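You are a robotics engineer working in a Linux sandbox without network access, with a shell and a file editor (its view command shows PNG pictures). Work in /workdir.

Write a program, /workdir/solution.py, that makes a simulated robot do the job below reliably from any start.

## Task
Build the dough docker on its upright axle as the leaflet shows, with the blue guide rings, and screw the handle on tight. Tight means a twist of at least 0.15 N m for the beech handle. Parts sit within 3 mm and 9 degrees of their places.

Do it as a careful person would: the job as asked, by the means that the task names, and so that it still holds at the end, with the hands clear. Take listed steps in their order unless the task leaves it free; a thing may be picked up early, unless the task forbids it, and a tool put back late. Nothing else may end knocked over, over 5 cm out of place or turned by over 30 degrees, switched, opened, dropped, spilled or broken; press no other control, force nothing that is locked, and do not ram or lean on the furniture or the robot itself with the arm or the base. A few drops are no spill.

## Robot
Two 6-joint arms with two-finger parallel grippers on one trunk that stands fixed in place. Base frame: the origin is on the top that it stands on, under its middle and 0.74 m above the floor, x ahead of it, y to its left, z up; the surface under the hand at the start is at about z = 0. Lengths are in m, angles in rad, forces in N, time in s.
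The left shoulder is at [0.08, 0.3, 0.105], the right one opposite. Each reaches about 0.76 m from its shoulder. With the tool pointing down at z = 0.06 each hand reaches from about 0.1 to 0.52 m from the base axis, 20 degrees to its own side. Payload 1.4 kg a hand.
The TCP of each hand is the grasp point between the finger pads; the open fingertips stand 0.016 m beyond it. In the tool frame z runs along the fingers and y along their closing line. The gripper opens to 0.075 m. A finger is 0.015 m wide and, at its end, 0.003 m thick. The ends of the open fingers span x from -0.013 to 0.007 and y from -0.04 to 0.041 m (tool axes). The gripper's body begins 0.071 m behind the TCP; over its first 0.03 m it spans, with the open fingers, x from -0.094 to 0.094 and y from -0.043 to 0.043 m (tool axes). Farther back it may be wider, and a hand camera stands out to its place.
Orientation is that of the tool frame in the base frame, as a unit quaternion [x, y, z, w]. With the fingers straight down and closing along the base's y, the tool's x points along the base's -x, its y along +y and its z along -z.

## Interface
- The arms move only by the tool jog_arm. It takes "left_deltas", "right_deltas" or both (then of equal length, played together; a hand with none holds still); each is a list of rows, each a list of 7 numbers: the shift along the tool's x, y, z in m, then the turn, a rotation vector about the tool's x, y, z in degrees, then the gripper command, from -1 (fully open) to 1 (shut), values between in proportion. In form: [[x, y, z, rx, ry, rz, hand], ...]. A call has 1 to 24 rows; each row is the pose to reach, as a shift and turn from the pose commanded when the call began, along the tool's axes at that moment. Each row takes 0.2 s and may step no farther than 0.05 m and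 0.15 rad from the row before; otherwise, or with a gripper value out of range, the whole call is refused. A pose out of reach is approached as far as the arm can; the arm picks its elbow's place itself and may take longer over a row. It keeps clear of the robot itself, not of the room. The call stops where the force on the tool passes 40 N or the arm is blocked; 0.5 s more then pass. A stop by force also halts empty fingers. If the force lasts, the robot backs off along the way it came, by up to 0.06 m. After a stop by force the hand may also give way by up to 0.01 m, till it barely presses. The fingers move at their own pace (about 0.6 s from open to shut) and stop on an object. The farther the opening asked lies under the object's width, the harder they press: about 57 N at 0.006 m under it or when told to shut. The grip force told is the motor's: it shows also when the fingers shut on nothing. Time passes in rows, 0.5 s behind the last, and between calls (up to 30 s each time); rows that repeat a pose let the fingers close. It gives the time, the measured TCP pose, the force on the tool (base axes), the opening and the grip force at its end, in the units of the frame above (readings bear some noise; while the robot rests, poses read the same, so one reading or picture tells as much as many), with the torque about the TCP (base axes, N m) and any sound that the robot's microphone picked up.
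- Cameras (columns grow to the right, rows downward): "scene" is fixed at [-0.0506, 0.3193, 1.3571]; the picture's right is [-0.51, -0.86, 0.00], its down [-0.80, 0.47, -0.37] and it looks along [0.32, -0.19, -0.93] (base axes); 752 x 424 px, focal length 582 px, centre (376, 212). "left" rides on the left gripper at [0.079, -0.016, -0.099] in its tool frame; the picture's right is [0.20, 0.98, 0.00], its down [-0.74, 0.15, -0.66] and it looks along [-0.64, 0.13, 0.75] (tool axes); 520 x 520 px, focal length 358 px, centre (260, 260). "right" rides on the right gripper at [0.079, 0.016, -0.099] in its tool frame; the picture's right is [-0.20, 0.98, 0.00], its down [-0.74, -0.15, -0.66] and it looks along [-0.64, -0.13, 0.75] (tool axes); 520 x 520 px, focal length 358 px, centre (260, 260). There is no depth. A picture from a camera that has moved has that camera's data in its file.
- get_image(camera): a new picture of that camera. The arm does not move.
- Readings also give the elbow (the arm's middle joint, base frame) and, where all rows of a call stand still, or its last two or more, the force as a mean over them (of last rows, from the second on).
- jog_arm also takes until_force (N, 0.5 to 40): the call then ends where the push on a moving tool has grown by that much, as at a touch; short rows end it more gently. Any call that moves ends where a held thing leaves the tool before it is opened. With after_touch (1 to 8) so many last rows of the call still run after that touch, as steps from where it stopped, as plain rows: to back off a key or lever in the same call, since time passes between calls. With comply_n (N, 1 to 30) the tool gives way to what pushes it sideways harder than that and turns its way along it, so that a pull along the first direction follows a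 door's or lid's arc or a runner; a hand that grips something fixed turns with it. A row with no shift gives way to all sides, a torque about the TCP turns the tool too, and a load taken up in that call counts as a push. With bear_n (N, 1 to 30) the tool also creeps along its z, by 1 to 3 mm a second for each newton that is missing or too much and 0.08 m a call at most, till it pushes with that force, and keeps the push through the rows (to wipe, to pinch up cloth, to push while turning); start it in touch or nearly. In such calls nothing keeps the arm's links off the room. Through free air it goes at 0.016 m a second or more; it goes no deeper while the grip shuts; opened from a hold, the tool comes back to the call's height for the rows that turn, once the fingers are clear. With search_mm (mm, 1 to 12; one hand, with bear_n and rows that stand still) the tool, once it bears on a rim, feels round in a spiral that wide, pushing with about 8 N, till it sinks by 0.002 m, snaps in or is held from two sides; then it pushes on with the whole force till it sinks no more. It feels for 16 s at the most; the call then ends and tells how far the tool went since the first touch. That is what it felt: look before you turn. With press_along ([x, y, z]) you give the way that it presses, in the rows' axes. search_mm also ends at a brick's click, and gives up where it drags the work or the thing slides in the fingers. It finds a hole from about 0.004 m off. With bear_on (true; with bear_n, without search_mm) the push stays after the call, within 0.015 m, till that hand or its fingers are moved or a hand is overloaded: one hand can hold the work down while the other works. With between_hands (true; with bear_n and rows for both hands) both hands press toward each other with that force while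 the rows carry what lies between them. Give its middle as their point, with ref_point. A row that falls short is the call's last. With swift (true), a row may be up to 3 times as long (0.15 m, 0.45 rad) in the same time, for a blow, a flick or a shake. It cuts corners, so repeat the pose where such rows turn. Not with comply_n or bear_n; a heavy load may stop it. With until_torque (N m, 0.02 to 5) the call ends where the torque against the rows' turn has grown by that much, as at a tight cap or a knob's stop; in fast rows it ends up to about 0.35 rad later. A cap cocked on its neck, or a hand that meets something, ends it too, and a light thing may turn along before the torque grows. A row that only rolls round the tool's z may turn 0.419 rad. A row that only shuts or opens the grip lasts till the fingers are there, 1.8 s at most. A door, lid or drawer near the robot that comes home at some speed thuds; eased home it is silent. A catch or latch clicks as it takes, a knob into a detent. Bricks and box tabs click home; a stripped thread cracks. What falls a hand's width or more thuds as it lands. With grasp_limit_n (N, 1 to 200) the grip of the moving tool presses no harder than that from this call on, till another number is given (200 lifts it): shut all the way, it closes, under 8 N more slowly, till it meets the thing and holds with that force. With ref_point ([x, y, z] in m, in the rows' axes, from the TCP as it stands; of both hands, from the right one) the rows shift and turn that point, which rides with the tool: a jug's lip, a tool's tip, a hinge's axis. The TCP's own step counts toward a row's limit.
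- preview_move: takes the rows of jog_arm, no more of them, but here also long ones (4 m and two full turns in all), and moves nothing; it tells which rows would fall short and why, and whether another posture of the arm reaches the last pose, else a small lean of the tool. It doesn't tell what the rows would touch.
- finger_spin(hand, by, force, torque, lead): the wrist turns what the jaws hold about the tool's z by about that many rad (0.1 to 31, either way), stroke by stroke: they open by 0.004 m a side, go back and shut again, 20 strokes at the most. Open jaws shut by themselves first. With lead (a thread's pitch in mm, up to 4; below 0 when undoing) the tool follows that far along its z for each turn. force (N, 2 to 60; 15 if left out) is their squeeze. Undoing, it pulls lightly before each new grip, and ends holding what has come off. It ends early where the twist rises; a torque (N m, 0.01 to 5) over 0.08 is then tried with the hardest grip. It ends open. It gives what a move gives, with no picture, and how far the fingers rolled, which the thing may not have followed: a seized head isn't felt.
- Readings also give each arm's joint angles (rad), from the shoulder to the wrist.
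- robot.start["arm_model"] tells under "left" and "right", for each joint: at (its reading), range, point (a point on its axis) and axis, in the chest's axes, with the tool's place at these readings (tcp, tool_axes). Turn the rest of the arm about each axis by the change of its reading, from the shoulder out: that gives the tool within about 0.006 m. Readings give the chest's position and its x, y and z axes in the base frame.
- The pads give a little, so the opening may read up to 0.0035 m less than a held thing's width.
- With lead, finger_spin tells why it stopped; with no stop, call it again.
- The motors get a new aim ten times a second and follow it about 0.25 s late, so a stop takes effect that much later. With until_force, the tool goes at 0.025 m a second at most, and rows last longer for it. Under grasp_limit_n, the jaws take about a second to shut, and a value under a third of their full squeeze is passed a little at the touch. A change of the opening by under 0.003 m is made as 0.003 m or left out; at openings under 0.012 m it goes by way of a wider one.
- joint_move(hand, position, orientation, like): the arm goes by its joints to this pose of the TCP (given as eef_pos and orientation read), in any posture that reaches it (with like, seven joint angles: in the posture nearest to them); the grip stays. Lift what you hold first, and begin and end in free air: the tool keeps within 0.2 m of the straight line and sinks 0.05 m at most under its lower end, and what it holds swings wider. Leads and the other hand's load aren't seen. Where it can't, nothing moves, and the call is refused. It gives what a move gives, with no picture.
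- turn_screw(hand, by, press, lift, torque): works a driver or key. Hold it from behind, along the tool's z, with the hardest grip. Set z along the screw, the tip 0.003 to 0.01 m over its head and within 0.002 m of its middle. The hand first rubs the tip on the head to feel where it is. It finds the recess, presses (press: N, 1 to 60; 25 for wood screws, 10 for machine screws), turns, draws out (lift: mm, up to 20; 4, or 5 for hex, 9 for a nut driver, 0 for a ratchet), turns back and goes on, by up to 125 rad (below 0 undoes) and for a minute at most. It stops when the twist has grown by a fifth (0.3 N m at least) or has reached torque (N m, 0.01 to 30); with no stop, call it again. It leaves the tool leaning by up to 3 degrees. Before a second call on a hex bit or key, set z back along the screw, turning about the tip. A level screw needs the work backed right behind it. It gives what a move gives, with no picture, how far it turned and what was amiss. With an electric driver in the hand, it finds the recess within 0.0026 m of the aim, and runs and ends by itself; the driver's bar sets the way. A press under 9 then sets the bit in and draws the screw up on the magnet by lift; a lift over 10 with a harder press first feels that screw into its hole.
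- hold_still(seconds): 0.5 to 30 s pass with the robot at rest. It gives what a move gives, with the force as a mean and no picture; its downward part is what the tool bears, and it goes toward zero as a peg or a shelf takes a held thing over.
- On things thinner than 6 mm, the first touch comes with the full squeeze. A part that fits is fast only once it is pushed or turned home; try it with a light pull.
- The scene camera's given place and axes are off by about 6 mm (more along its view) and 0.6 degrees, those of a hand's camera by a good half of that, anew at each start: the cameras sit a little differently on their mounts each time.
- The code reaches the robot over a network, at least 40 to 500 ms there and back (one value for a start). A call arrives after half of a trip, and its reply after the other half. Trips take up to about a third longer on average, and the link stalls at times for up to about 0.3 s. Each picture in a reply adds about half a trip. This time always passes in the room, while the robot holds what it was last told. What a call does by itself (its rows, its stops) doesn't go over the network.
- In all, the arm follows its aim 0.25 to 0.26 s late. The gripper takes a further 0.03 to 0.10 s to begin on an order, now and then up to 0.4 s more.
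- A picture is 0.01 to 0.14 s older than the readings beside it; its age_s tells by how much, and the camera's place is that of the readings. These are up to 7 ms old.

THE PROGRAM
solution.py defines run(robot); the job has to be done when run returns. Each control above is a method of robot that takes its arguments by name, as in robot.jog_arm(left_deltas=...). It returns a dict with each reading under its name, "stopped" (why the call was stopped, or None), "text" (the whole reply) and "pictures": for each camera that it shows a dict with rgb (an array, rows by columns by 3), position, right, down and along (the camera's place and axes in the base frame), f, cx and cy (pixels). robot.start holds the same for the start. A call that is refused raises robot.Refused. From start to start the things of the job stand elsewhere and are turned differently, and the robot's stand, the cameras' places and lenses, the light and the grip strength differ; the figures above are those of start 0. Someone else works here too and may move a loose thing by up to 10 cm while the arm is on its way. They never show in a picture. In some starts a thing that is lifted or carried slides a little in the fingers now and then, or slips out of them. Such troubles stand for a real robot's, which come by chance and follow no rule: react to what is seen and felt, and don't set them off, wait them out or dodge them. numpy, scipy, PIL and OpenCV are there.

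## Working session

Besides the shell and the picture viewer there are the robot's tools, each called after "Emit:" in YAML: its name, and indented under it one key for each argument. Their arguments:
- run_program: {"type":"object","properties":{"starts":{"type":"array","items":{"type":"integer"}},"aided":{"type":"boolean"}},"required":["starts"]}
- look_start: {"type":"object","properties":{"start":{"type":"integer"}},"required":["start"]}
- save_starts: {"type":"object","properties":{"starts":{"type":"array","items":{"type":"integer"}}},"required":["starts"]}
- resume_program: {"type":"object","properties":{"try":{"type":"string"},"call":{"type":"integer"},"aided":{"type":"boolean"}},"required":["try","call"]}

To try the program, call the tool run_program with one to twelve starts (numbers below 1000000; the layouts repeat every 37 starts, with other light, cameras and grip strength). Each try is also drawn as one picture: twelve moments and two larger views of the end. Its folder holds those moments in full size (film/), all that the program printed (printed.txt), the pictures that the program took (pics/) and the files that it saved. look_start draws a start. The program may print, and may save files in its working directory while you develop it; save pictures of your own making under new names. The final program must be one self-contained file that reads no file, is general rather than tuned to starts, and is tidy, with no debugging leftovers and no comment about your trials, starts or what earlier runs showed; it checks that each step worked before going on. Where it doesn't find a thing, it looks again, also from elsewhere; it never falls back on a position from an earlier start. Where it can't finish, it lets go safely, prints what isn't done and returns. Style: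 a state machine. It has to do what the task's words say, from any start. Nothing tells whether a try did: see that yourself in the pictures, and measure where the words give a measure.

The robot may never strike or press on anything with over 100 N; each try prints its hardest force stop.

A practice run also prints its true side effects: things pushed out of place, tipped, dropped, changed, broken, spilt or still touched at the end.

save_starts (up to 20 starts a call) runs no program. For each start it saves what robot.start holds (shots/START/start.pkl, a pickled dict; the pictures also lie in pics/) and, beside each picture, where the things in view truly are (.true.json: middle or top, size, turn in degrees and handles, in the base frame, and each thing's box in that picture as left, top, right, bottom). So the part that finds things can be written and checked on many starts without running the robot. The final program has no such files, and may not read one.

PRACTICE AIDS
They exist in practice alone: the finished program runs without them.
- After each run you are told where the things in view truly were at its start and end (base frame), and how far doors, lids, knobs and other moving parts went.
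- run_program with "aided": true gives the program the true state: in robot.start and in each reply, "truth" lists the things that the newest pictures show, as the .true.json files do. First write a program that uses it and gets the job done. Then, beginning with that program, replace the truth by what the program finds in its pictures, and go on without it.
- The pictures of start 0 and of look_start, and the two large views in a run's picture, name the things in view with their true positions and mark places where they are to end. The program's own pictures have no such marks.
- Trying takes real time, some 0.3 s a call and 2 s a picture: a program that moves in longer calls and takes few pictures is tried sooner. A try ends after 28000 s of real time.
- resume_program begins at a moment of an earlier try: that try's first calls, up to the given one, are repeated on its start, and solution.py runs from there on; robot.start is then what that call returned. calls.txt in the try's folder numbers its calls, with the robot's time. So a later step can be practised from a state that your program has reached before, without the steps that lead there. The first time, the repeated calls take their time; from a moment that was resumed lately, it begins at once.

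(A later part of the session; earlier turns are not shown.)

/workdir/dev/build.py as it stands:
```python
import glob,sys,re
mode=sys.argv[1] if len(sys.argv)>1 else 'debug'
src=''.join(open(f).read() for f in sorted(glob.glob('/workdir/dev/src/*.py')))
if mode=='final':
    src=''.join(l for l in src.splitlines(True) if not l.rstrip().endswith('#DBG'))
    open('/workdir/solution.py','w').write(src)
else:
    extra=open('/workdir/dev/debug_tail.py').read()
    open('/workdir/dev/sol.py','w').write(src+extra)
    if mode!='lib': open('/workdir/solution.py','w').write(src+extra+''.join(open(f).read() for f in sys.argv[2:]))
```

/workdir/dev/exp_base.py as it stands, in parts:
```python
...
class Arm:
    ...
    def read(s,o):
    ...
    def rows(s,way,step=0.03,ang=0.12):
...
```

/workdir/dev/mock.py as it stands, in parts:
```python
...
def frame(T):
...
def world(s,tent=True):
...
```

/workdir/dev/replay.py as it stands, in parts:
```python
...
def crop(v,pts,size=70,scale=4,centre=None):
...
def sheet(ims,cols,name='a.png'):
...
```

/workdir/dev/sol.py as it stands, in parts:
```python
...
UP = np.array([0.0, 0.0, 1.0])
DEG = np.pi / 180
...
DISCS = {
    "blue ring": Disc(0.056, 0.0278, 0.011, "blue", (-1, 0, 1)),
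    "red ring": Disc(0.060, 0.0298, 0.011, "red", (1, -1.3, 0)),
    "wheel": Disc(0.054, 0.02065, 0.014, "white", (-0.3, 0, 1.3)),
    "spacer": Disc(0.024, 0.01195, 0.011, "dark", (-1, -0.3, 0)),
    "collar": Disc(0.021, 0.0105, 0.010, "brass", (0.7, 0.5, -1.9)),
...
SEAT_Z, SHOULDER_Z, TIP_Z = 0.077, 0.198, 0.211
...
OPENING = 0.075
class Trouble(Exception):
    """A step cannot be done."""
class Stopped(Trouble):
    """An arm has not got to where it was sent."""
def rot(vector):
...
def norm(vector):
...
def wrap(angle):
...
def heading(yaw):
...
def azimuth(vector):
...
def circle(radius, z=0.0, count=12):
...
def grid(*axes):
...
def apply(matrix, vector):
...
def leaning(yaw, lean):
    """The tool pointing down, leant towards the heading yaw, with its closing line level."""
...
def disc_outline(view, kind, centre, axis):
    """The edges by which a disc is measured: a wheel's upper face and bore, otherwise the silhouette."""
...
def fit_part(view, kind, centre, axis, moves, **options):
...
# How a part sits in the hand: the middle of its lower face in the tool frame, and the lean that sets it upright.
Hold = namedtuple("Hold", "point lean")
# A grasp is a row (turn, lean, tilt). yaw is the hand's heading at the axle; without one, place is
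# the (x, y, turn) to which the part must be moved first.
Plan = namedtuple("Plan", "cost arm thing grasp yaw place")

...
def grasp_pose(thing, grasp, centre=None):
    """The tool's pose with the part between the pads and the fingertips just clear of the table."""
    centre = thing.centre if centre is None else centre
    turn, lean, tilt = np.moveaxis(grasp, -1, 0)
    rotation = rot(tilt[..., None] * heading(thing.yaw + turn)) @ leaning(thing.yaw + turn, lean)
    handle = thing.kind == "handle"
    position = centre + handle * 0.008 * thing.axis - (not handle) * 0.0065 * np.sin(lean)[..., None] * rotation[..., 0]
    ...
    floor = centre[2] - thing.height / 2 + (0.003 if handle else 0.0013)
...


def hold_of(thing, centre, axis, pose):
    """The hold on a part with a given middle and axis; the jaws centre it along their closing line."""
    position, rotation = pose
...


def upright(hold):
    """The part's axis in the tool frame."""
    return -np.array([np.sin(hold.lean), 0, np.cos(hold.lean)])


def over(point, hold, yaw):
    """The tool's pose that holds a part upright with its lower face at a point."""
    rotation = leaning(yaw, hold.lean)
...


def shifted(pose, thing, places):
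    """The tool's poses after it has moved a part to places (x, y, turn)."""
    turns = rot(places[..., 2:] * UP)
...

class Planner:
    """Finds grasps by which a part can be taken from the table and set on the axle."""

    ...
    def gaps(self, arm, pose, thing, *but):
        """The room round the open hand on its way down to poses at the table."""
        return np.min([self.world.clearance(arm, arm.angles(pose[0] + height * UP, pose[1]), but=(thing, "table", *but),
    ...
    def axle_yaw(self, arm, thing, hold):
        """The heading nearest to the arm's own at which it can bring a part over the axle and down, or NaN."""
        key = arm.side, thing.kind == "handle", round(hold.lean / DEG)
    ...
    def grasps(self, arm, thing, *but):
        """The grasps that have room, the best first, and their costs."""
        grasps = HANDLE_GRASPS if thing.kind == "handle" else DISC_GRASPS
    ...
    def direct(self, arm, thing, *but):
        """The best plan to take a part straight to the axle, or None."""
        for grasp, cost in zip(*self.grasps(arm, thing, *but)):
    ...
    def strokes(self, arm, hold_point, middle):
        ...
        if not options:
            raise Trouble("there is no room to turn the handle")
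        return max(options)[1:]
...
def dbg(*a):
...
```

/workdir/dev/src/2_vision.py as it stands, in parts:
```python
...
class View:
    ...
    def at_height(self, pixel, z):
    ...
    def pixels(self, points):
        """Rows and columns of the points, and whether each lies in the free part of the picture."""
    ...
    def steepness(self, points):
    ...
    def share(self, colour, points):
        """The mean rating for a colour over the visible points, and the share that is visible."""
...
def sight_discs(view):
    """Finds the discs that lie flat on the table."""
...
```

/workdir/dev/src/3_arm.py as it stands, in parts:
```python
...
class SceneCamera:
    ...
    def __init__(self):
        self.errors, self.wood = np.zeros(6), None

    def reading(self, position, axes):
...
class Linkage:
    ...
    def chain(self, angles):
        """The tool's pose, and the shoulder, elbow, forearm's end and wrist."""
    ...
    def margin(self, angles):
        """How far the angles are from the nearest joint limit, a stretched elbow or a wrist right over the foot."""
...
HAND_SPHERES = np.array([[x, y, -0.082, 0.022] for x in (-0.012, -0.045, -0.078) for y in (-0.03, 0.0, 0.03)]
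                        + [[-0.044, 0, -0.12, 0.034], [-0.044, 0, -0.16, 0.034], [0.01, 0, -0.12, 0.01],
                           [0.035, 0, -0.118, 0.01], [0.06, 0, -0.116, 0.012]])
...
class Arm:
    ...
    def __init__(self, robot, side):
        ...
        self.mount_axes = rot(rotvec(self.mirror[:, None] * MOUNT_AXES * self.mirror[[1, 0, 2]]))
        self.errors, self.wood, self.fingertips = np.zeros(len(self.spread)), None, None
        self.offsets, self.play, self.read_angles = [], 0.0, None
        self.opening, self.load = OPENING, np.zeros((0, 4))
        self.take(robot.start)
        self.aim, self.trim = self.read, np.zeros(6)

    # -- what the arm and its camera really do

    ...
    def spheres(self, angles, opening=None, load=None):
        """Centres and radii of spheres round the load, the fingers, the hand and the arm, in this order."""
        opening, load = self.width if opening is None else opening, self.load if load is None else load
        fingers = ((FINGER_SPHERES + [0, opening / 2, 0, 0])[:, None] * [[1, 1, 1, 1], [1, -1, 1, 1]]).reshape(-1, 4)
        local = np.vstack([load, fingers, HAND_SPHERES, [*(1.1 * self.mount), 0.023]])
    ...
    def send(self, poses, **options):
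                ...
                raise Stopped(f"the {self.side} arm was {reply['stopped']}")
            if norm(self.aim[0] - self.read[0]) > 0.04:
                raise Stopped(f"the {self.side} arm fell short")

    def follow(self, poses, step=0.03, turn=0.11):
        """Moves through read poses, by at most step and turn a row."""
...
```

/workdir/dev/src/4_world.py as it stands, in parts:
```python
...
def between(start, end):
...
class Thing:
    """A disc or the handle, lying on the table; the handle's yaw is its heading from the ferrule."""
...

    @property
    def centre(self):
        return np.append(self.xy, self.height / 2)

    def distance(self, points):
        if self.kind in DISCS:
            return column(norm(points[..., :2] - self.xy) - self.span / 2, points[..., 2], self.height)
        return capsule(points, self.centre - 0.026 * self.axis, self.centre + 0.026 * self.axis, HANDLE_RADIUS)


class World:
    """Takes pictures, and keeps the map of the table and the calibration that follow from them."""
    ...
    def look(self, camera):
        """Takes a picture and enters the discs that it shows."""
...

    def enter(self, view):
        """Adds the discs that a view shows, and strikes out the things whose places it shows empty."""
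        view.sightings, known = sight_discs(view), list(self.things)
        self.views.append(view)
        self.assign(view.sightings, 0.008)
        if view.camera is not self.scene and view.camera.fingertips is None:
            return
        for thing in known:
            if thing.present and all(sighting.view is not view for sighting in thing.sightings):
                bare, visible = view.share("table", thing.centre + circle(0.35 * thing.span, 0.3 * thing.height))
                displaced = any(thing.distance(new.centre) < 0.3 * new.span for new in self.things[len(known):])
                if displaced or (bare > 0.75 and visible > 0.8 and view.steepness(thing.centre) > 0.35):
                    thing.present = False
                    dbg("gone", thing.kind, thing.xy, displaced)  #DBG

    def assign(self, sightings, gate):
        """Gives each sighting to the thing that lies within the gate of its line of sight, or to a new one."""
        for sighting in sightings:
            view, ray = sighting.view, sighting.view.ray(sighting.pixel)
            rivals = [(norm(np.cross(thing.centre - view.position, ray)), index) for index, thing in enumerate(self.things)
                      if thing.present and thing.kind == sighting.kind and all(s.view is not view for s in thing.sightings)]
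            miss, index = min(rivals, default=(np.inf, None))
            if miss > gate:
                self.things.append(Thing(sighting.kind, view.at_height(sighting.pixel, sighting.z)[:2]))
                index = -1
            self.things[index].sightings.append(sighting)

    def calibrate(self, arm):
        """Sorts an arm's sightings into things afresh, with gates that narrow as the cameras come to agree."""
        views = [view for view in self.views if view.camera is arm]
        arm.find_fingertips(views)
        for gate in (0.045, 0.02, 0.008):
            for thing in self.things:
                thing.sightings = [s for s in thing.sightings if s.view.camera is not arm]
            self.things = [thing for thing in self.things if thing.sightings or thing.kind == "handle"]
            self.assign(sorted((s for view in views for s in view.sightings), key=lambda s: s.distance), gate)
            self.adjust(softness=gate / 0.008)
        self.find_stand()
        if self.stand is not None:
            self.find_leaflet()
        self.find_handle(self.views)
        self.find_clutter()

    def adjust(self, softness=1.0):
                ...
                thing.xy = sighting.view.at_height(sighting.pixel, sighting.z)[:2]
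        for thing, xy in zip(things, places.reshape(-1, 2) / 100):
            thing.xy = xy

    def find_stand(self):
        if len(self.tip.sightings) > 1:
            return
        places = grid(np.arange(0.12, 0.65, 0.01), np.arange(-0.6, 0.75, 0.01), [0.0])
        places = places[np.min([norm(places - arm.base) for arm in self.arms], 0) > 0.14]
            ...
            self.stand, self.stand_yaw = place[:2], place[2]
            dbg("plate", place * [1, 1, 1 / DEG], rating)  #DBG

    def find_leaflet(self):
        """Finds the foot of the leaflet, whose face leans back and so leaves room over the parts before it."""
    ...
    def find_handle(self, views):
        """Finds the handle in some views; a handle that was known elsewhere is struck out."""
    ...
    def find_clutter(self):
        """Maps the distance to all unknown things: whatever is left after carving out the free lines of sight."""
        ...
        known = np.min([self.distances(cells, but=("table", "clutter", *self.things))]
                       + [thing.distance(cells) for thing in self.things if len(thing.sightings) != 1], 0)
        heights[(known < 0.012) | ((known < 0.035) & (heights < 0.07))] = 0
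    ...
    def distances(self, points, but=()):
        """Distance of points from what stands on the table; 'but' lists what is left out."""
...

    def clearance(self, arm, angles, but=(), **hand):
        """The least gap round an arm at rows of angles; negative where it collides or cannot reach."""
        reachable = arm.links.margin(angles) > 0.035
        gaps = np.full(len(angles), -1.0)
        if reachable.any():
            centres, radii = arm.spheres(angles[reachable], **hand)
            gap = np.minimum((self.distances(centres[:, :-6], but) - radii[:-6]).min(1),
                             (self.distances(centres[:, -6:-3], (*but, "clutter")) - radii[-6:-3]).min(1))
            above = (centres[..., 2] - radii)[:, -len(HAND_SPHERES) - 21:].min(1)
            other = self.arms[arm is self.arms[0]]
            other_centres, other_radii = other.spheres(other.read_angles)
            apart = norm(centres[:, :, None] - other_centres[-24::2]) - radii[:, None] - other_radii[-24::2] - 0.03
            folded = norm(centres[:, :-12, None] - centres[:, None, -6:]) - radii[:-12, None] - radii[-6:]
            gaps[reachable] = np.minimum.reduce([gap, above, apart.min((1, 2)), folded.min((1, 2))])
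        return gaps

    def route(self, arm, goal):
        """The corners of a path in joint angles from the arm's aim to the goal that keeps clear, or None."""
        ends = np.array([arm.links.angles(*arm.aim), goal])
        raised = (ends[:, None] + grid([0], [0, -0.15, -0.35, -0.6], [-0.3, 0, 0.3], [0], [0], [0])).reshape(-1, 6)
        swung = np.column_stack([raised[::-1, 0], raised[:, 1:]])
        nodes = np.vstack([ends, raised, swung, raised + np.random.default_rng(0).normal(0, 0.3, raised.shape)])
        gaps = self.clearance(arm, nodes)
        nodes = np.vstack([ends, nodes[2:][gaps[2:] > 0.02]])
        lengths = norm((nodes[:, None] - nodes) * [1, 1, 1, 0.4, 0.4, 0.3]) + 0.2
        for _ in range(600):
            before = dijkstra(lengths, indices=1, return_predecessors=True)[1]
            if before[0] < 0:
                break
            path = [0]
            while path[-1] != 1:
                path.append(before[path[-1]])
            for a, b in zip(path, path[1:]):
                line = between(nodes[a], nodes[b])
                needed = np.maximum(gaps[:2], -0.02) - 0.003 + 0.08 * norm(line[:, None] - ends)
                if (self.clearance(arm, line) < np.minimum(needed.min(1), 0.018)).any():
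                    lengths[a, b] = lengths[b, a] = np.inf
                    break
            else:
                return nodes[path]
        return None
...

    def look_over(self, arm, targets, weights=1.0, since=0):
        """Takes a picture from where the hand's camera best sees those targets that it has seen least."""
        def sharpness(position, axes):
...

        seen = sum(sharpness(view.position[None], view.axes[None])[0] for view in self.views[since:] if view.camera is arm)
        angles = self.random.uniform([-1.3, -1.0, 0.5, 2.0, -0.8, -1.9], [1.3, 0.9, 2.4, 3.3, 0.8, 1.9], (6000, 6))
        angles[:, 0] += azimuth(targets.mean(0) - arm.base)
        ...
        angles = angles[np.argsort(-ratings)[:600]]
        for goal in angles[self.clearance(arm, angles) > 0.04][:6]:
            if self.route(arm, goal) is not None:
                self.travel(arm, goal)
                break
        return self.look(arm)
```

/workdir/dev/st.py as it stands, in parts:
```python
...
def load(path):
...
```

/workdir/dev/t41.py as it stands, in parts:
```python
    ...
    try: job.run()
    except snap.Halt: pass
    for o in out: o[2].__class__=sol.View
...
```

```bash
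cd /workdir/dev && python - <<'E'
def sub(s,old,new,count=1):
    assert s.count(old)>=1,old
    return s.replace(old,new)
def span(s,a,b): return s[s.index(a):s.index(b,s.index(a))]
# ---------------- arm
s=open('src/3_arm.py').read()
s=sub(s,'''        self.errors, self.wood = np.zeros(6), None
''','''        self.errors, self.wood, self.calibrated = np.zeros(6), None, False
''')
s=sub(s,'''        self.errors, self.wood, self.fingertips = np.zeros(len(self.spread)), None, None
''','''        self.errors, self.wood, self.fingertips, self.calibrated = np.zeros(len(self.spread)), None, None, False
''')
s=sub(s,'''        opening, load = self.width if opening is None else opening, self.load if load is None else load
''','''        opening, load = opening or max(self.width, self.opening), self.load if load is None else load
''')
s=sub(s,'''            if norm(self.aim[0] - self.read[0]) > 0.04:
                raise Stopped(f"the {self.side} arm fell short")
''','''            if norm(self.aim[0] - self.read[0]) > 0.04 and not self.relaxing:
                self.relax()
                raise Stopped(f"the {self.side} arm fell short")

    def relax(self):
        """Brings the aim back to where the arm is."""
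        self.relaxing, self.trim = True, np.zeros(6)
        try:
            self.follow([self.read])
        finally:
            self.relaxing = False
''')
s=sub(s,'''        self.aim, self.trim = self.read, np.zeros(6)

    # -- what''','''        self.aim, self.trim, self.relaxing = self.read, np.zeros(6), False

    # -- what''')
open('src/3_arm.py','w').write(s)
# ---------------- world
s=open('src/4_world.py').read()
s=sub(s,'''    def distance(self, points):
        if self.kind in DISCS:''','''    @property
    def sure(self):
        """Whether it was seen well enough, or laid there by the robot."""
        return not self.sightings or self.support > 3

    @property
    def support(self):
        return sum(sighting.distance ** -2 for sighting in self.sightings)

    def distance(self, points):
        if self.kind in DISCS:''')
s=sub(s,span(s,'    def enter(self, view):','    def calibrate(self, arm):'),'''    def enter(self, view):
        """Adds the discs that a view shows, and strikes out the things whose places it shows empty."""
        view.sightings = [sighting for sighting in sight_discs(view) if not self.on_stack(sighting)]
        known = [thing for thing in self.things if thing.present]
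        self.views.append(view)
        self.assign(view.sightings, 0.008)
        if not view.camera.calibrated:
            return
        for thing in known:
            near = view.camera is self.scene or norm(thing.centre - view.position) < 0.45
            if near and all(sighting.view is not view for sighting in thing.sightings):
                bare, visible = view.share("table", thing.centre + circle(0.35 * thing.span, 0.3 * thing.height))
                shifted = any(new.present and new.sure and new.kind == thing.kind and new not in known
                              and thing.distance(new.centre) < 0.3 * new.span for new in self.things)
                if shifted or (bare > 0.75 and visible > 0.8 and view.steepness(thing.centre) > 0.35):
                    thing.present = False
                    dbg("gone", thing.kind, thing.xy, shifted)  #DBG
        self.weed()

    def on_stack(self, sighting):
        """Whether the line of sight meets the parts on the axle."""
        if self.seat == SEAT_Z:
            return False
        stack = np.append(self.stand, 0) + np.linspace(SEAT_Z, self.seat, 6)[:, None] * UP
        return norm(np.cross(stack - sighting.view.position, sighting.view.ray(sighting.pixel))).min() < 0.028

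    def assign(self, sightings, gate):
        """Gives each sighting to the thing that lies within the gate of its line of sight, or to a new one."""
        for sighting in sightings:
            view, ray = sighting.view, sighting.view.ray(sighting.pixel)
            rivals = [(norm(np.cross(thing.centre - view.position, ray)), index) for index, thing in enumerate(self.things)
                      if thing.present and thing.kind == sighting.kind and all(s.view is not view for s in thing.sightings)]
            miss, index = min(rivals, default=(np.inf, None))
            if miss > gate:
                self.things.append(Thing(sighting.kind, None))
            thing = self.things[-1 if miss > gate else index]
            thing.sightings.append(sighting)
            if thing.xy is None or view.camera.calibrated:
                thing.xy = np.average([s.view.at_height(s.pixel, s.z)[:2] for s in thing.sightings], 0,
                                      [(s.view.ray(s.pixel)[2] / s.distance) ** 4 for s in thing.sightings])

    def weed(self):
        """Strikes out the things that overlap better seen ones, as shadows and far sightings do."""
        things = sorted((thing for thing in self.things if thing.present), key=lambda t: t.support if t.sightings else 10)
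        for index, thing in enumerate(things):
            if thing.sightings and any(other.distance(thing.centre) < 0.15 * thing.span for other in things[index + 1:]):
                thing.present = False
                dbg("weed", thing.kind, thing.xy, len(thing.sightings))  #DBG

''')
s=sub(s,'''        self.find_stand()
        if self.stand is not None:
            self.find_leaflet()
        self.find_handle(self.views)
        self.find_clutter()
''','''        self.find_stand()
        self.find_clutter()
''')
s=sub(s,'''        for thing, xy in zip(things, places.reshape(-1, 2) / 100):
            thing.xy = xy

    def find_stand(self):
        if len(self.tip.sightings) > 1:
            return
''','''        for thing, xy in zip(things, places.reshape(-1, 2) / 100):
            thing.xy = xy

    def find_stand(self):
        """Finds the stand by its colours, then its place and turn by its plate, and the leaflet near it."""
''')
s=sub(s,'''            dbg("plate", place * [1, 1, 1 / DEG], rating)  #DBG
''','''            dbg("plate", place * [1, 1, 1 / DEG], rating)  #DBG
            self.find_leaflet()
''')
s=sub(s,'''for thing in self.things if len(thing.sightings) != 1], 0)''','''for thing in self.things if thing.sure], 0)''')
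s=sub(s,span(s,'    def clearance(self, arm, angles','    def look_over('),'''    def clearance(self, arm, angles, but=(), **hand):
        """The least gap round an arm at rows of angles; negative where it collides or cannot reach."""
        gaps = 0.5 * (arm.links.margin(angles) - 0.03)
        reachable = gaps > -0.03
        if reachable.any():
            centres, radii = arm.spheres(angles[reachable], **hand)
            gap = np.minimum((self.distances(centres[:, :-6], but) - radii[:-6]).min(1),
                             (self.distances(centres[:, -6:-3], (*but, "clutter")) - radii[-6:-3]).min(1))
            above = (centres[..., 2] - radii)[:, -len(HAND_SPHERES) - 21:].min(1)
            other = self.arms[arm is self.arms[0]]
            other_centres, other_radii = other.spheres(other.read_angles)
            apart = norm(centres[:, :, None] - other_centres[-24::2]) - radii[:, None] - other_radii[-24::2] - 0.03
            folded = norm(centres[:, :-12, None] - centres[:, None, -6:]) - radii[:-12, None] - radii[-6:]
            gaps[reachable] = np.minimum.reduce([gaps[reachable], gap, above, apart.min((1, 2)), folded.min((1, 2))])
        return gaps

    def waypoints(self, arm, ends, scatter):
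        """Joint angles for a path to pass through: drawn back from its ends, raised, swung round and scattered."""
        position, rotation, _ = arm.links.chain(ends[:, None])
        back, up = grid([0, 0.03, 0.07], [0, 0.03, 0.08, 0.15])[1:].T
        drawn = arm.links.angles(position - back[:, None] * rotation[..., 2] + up[:, None] * UP, rotation.repeat(len(up), 1))
        raised = (ends[:, None] + grid([0], [0, -0.15, -0.35, -0.6], [-0.3, 0, 0.3], [0], [0], [0])).reshape(-1, 6)
        swung = np.column_stack([raised[::-1, 0], raised[:, 1:]])
        scattered = [raised + self.random.normal(0, 0.6 * self.random.random(), raised.shape) for _ in range(scatter)]
        nodes = np.vstack([*drawn, raised, swung, *scattered])
        return nodes[self.clearance(arm, nodes) > 0.008]

    def route(self, arm, goal, scatter=2):
        """The corners of a path in joint angles from the arm's aim to the goal that keeps clear, or None."""
        ends = np.array([arm.links.angles(*arm.aim), goal])
        gaps = self.clearance(arm, ends)
        if gaps[1] < -0.01:
            return None
        nodes = np.vstack([ends, self.waypoints(arm, ends, scatter)])
        lengths, clear = norm((nodes[:, None] - nodes) * [1, 1, 1, 0.4, 0.4, 0.3]) + 0.2, set()
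        for _ in range(500):
            before = dijkstra(lengths, indices=1, return_predecessors=True)[1]
            if before[0] < 0:
                break
            path = [0]
            while path[-1] != 1:
                path.append(before[path[-1]])
            for a, b in (edge for edge in zip(path, path[1:]) if edge not in clear):
                line = between(nodes[a], nodes[b])
                needed = np.minimum(gaps, 0.012) - 0.002 + 0.04 * np.maximum(norm(line[:, None] - ends) - 0.1, 0)
                if (self.clearance(arm, line) < np.minimum(needed.min(1), 0.018)).any():
                    lengths[a, b] = lengths[b, a] = np.inf
                    break
                clear.add((a, b))
            else:
                return nodes[path]
        return None

    def travel(self, arm, *goals):
        """Moves an arm round whatever is in the way to the first of some joint angles that it can get to."""
        for scatter in (2, 12):
            for index, goal in enumerate(goals):
                path = self.route(arm, goal, scatter)
                if path is not None:
                    arm.trim = np.zeros(6)
                    for start, end in zip(path, path[1:]):
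                        arm.follow(list(zip(*arm.links.chain(between(start, end))[:2])))
                    return index
        raise Trouble(f"the {arm.side} arm has no free way")

''')
s=sub(s,'''        seen = sum(sharpness(view.position[None], view.axes[None])[0] for view in self.views[since:] if view.camera is arm)
''','''        seen = sum(sharpness(view.position[None], view.axes[None])[0] * view.pixels(targets)[1]
                   for view in self.views[since:] if view.camera is arm)
''')
s=sub(s,'''        for goal in angles[self.clearance(arm, angles) > 0.04][:6]:
            if self.route(arm, goal) is not None:
                self.travel(arm, goal)
                break
        return self.look(arm)
''','''        goals = angles[self.clearance(arm, angles) > 0.035][:6]
        if len(goals):
            self.travel(arm, *goals)
        return self.look(arm)
''')
s=s.replace("                shifted = any(new","                nudged = any(new").replace("if shifted or (bare","if nudged or (bare").replace("thing.xy, shifted)  #DBG","thing.xy, nudged)  #DBG").replace("""new not in known
                              and thing.distance""","""new not in known
                             and thing.distance""")
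open('src/4_world.py','w').write(s)
E
cat > src/5_plan.py <<'E'


# ---------------------------------------------------------------- choosing grasps

# How a part sits in the hand: the middle of its lower face in the tool frame, and the lean that sets it upright.
Hold = namedtuple("Hold", "point lean")
# A grasp is a row (turn, lean, tilt). yaw is the hand's heading at the axle; without one, place is
# the (x, y, turn) to which the part must be moved first.
Plan = namedtuple("Plan", "cost arm thing grasp yaw place")

DISC_GRASPS = grid(np.arange(0, 360, 6), [-36, -24, -12, 0, 8, 15, 24, 30, 33, 36, 39, 42, 45], [0]) * DEG
HANDLE_GRASPS = grid([0, 180], np.arange(-45, 46, 5), np.arange(-36, 37, 12)) * DEG
ABOVE = 0.05
NO_LOAD = np.zeros((0, 4))


def opening_for(thing):
    return min(thing.span + (0.03 if thing.kind == "handle" else 0.018), OPENING)


def grasp_pose(thing, grasp, centre=None):
    """The tool's pose with the part between the pads and the fingertips just clear of the table."""
    centre = thing.centre if centre is None else centre
    turn, lean, tilt = np.moveaxis(grasp, -1, 0)
    rotation = rot(tilt[..., None] * heading(thing.yaw + turn)) @ leaning(thing.yaw + turn, lean)
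    handle = thing.kind == "handle"
    position = centre + handle * 0.008 * thing.axis - (not handle) * 0.0065 * np.sin(lean)[..., None] * rotation[..., 0]
    lowest = position[..., 2] + abs(rotation[..., 2, :]) @ [-0.0067, -opening_for(thing) / 2 - 0.003, -0.016]
    floor = centre[2] - thing.height / 2 + (0.003 if handle else 0.0013)
    return position + ((floor - lowest) / rotation[..., 2, 2])[..., None] * rotation[..., 2], rotation


def hold_of(thing, centre, axis, pose):
    """The hold on a part with a given middle and axis; the jaws centre it along their closing line."""
    position, rotation = pose
    across, _, along = -axis @ rotation
    return Hold((centre - axis * thing.length / 2 - position) @ rotation * [1, 0, 1], np.arctan2(across, along))


def upright(hold):
    """The part's axis in the tool frame."""
    return -np.array([np.sin(hold.lean), 0, np.cos(hold.lean)])


def over(point, hold, yaw):
    """The tool's pose that holds a part upright with its lower face at a point."""
    rotation = leaning(yaw, hold.lean)
    return point - rotation @ hold.point, rotation


def shifted(pose, thing, places):
    """The tool's poses after it has moved a part to places (x, y, turn)."""
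    turns = rot(places[..., 2:] * UP)
    return apply(turns, pose[0] - thing.centre * [1, 1, 0]) + places * [1, 1, 0], turns @ pose[1]


def drawn_back(pose, distance=0.05):
    return pose[0] - distance * pose[1][..., 2], pose[1]


class Planner:
    """Finds grasps by which a part can be taken from the table and set on the axle."""

    def __init__(self, world):
        self.world, self.yaws = world, {}
        self.arms, self.builders, self.blocked = [], [], []
        self.room = 0.002

    def plan(self, todo, working):
        """The next move towards mounting the first of the parts still to do, or None."""
        parts = [thing for thing in self.world.things
                 if thing.present and thing.kind in todo and norm(thing.xy - self.world.stand) < 0.55]
        return next(filter(None, self.options(sorted(parts, key=lambda thing: not thing.sure), todo[0], working)), None)

    def options(self, parts, kind, working):
        """Yields plans, the most wanted first, and None for those that do not work out."""
        wanted = [thing for thing in parts if thing.kind == kind]
        self.room = 0.002
        for thing in parts:
            if thing.sure and self.shut_in(thing, parts):
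                yield self.detour(thing)
        for self.room in (0.002, -0.004):
            for sure in (True, False):
                things = [thing for thing in wanted if thing.sure == sure]
                plans = [plan for arm in self.builders for thing in things if (plan := self.direct(arm, thing))]
                yield min(plans, key=lambda plan: plan.cost + (plan.arm is not working), default=None)
                yield from map(self.detour, things)
            for thing in wanted:
                for other in parts:
                    if other is not thing and norm(other.xy - thing.xy) < 0.1 and self.can_grip(thing, other):
                        yield self.detour(other)

    def can_grip(self, thing, *but):
        return any(len(self.grasps(arm, thing, *but)[0]) for arm in self.arms)

    def shut_in(self, thing, parts):
        """Whether the finished stack would leave too little room to grip a part."""
        if norm(thing.xy - self.world.stand) > 0.13:
            return False
        seat, room = self.world.seat, self.room
        self.world.seat, self.room = SHOULDER_Z, 0.004
        found = self.can_grip(thing, *parts)
        self.world.seat, self.room = seat, room
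        return not found

    def gaps(self, arm, pose, thing, *but):
        """The room round the open hand on its way down to poses at the table."""
        low, high = (arm.angles(pose[0] + height * UP, pose[1]) for height in (0, ABOVE))
        gaps = np.min([self.world.clearance(arm, angles, but=(thing, "table", *but), opening=opening_for(thing), load=NO_LOAD)
                       for angles in (low, high)], 0)
        for other, angles in self.blocked:
            gaps[(other is arm) & (norm(low - angles) < 0.35)] = -1
        return gaps

    def axle_yaw(self, arm, kind, hold):
        """The heading nearest to the arm's own at which it can bring a part over the axle and down, or NaN."""
        key = arm.side, kind == "handle", round(hold.lean / DEG)
        if key not in self.yaws:
            tip = np.append(self.world.stand, TIP_Z)
            yaws = azimuth(tip - arm.base) + np.array(sorted(range(-60, 61, 10), key=abs)) * DEG
            poses = [over(tip + height * UP, hold, yaws) for height in (ABOVE, 0, -0.015 if kind == "handle" else -0.075)]
            if kind == "handle":
                poses.append(drawn_back(poses[1]))
            gaps = np.min([self.world.clearance(arm, arm.angles(*pose), but=("axle",), opening=OPENING, load=NO_LOAD)
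                           for pose in poses], 0)
            self.yaws[key] = yaws[np.argmax(gaps > 0.012)] if gaps.max() > 0.012 else np.nan
        return self.yaws[key]

    def grasps(self, arm, thing, *but):
        """The grasps that have room, the best first, and their costs."""
        grasps = HANDLE_GRASPS if thing.kind == "handle" else DISC_GRASPS
        pose = grasp_pose(thing, grasps)
        gaps, angles = self.gaps(arm, pose, thing, *but), arm.angles(*pose)
        usual = -10 * DEG if thing.kind == "handle" else 33 * DEG
        costs = (-np.minimum(gaps, 0.014) / 0.003 - np.minimum(gaps, 0.004) / 0.001 + abs(grasps[:, 1] - usual) * 2.5
                 + abs(grasps[:, 2]) * 5 + abs(angles[:, 4]) - np.minimum(arm.links.margin(angles), 0.15) * 10)
        order = [index for index in np.argsort(costs) if gaps[index] > self.room]
        return grasps[order], costs[order]

    def direct(self, arm, thing, *but):
        """The best plan to take a part straight to the axle, or None."""
        for grasp, cost in zip(*self.grasps(arm, thing, *but)):
            yaw = self.axle_yaw(arm, thing.kind, hold_of(thing, thing.centre, thing.axis, grasp_pose(thing, grasp)))
            if np.isfinite(yaw):
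                return Plan(cost, arm, thing, grasp, yaw, None)
        return None

    def places(self, arm, thing, pose):
        """Free places (x, y, turn) where a part gripped in a pose can be laid, those handiest for building first."""
        base = self.builders[0].base
        cells = grid(np.arange(0.1, 0.6, 0.03), np.arange(-0.45, 0.75, 0.03), [thing.height / 2])
        room = self.world.distances(cells, but=(thing, "table")) - max(thing.span, thing.length) / 2
        costs = abs(norm(cells - base) - 0.33) / 0.05 + norm(cells - thing.centre) / 0.3 - np.minimum(room, 0.06) / 0.015
        near = (norm(cells - arm.base) < 0.58) & (norm(cells[:, :2] - self.world.stand) < 0.4)
        best = [index for index in np.argsort(costs) if room[index] > 0.018 and near[index]][:90]
        turns = np.arange(-180, 180, 20) * DEG
        places = (cells[best, None] * [1, 1, 0] + turns[:, None] * UP).reshape(-1, 3)
        costs = np.repeat(costs[best], len(turns)) + 0.2 * abs(places[:, 2])
        if thing.kind == "handle":
            costs += 3 * np.maximum(abs(wrap(thing.yaw + places[:, 2] - azimuth(places - base))) - 1, 0)
        gaps = self.gaps(arm, shifted(pose, thing, places), thing) if best else costs
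        return places[[index for index in np.argsort(costs) if gaps[index] > 0.01]]

    def detour(self, thing):
        """A plan to move a part to where it can be taken to the axle, or else at least nearer to that."""
        options = [(cost, arm, grasp) for arm in self.arms for grasp, cost in zip(*self.grasps(arm, thing))]
        options.sort(key=lambda option: option[0])
        fallback = None
        for cost, arm, grasp in options[::max(len(options) // 8, 1)]:
            for place in self.places(arm, thing, grasp_pose(thing, grasp))[:60:5]:
                fallback = fallback or Plan(cost, arm, thing, grasp, None, place)
                moved = Thing(thing.kind, place[:2], thing.yaw + place[2])
                if any(self.direct(builder, moved, thing) for builder in self.builders):
                    return Plan(cost, arm, thing, grasp, None, place)
        return fallback

    def strokes(self, hold_point, middle):
        """The arm, lean, first heading and angle of the longest stroke that turns the handle by whole flats."""
        options = []
        for arm in self.builders:
            yaws = azimuth(middle - arm.base) + np.arange(90, -91, -5) * DEG
            for lean in np.arange(35, 101, 5) * DEG:
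                poses = over(middle, Hold(hold_point, lean), yaws)
                angles = arm.angles(*poses)
                gaps, outside = (self.world.clearance(arm, at, but=("axle",), opening=0.06, load=NO_LOAD)
                                 for at in (angles, arm.angles(*drawn_back(poses))))
                ease = np.minimum(np.minimum(gaps * 8, arm.links.margin(angles)), 0.3) - (lean < 44 * DEG) * 0.05
                for steps in (24, 12, 9):
                    for first in range(len(yaws) - steps):
                        span, entry = slice(first, first + steps + 1), outside[first + steps // 2]
                        if ease[span].min() > 0.1 and entry > 0.008 and abs(np.diff(angles[span], axis=0)).max() < 0.3:
                            rating = steps + ease[span].min() + 0.1 * ease[span].mean()
                            options.append((rating, arm, lean, yaws[first], steps * 5 * DEG))
        if not options:
            raise Trouble("there is no room to turn the handle")
        return max(options, key=lambda option: option[0])[1:]
E
```

```text
(no output)
```

```bash
cd /workdir/dev && sed -i 's/    except snap.Halt: pass/    except (snap.Halt,AssertionError): pass/' t41.py && python build.py lib && time python t41.py '016*' && cat > t42.py <<'E'
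import pickle,sol
from sol import *
from replay import sheet,crop
S=pickle.load(open('seats.pkl','rb'));rows={};ims=[]
def check(v,kind,xy,seat):
    d=DISCS[kind];c=np.append(xy,seat+d.height/2)
    fit=fit_part(v,kind,c,UP,np.diag([0.001,0.001,0.002,0,0,0])[:3],reaches=(6,3,2,1.5))
    sh,vis=v.share(d.colour,fit.centre+circle(0.8*d.radius,d.height/2,24))
    return [fit.quality,sh,vis,(fit.centre-c)[2]*1e3],fit
for name,call,v,xy,seat,todo in S:
    a,fit=check(v,todo[0],xy,seat);rows.setdefault((todo[0],'pos'),[]).append(a)
    if a[0]<0.6 or a[1]<0.45: ims.append(crop(v,disc_outline(v,todo[0],fit.centre,UP)[0],200,1));print(name,call,todo[0],np.round(a,2))
    if todo[1] in DISCS: rows.setdefault((todo[1],'neg'),[]).append(check(v,todo[1],xy,seat+DISCS[todo[0]].height)[0])
for k in sorted(rows): print(k,len(rows[k]),'min',np.min(rows[k],0).round(2),'median',np.median(rows[k],0).round(2),'max',np.max(rows[k],0).round(2))
sheet(ims[:21],7)
E
rm -f a.png; python t42.py
```

```text
63
016_start21 208 wheel [ 0.58  0.75  1.   -0.44]
('blue ring', 'neg') 3 min [ 0.03  0.    1.   -1.5 ] median [0.06 0.   1.   0.34] max [0.06 0.25 1.   1.6 ]
('blue ring', 'pos') 12 min [ 0.76  0.91  1.   -0.28] median [0.94 0.92 1.   1.39] max [0.96 0.96 1.   2.38]
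('collar', 'neg') 3 min [0.17 0.   1.   1.57] median [0.21 0.   1.   1.59] max [0.22 0.   1.   1.74]
('collar', 'pos') 3 min [ 0.85  0.81  1.   -0.34] median [ 0.88  0.83  1.   -0.07] max [0.9  0.83 1.   1.1 ]
('spacer', 'neg') 24 min [ 0.04  0.    1.   -1.17] median [0.15 0.03 1.   0.29] max [0.26 0.23 1.   1.53]
('spacer', 'pos') 21 min [ 0.71  0.8   1.   -0.05] median [0.88 0.85 1.   1.12] max [0.89 0.93 1.   2.6 ]
('wheel', 'neg') 30 min [ 0.05  0.    1.   -1.23] median [0.12 0.04 1.   0.14] max [0.24 0.38 1.   1.49]
('wheel', 'pos') 27 min [ 0.58  0.7   1.   -1.08] median [0.68 0.86 1.   0.24] max [0.73 0.91 1.   3.59]
real	1m36.801s
user	1m52.939s
sys	0m3.506s
```

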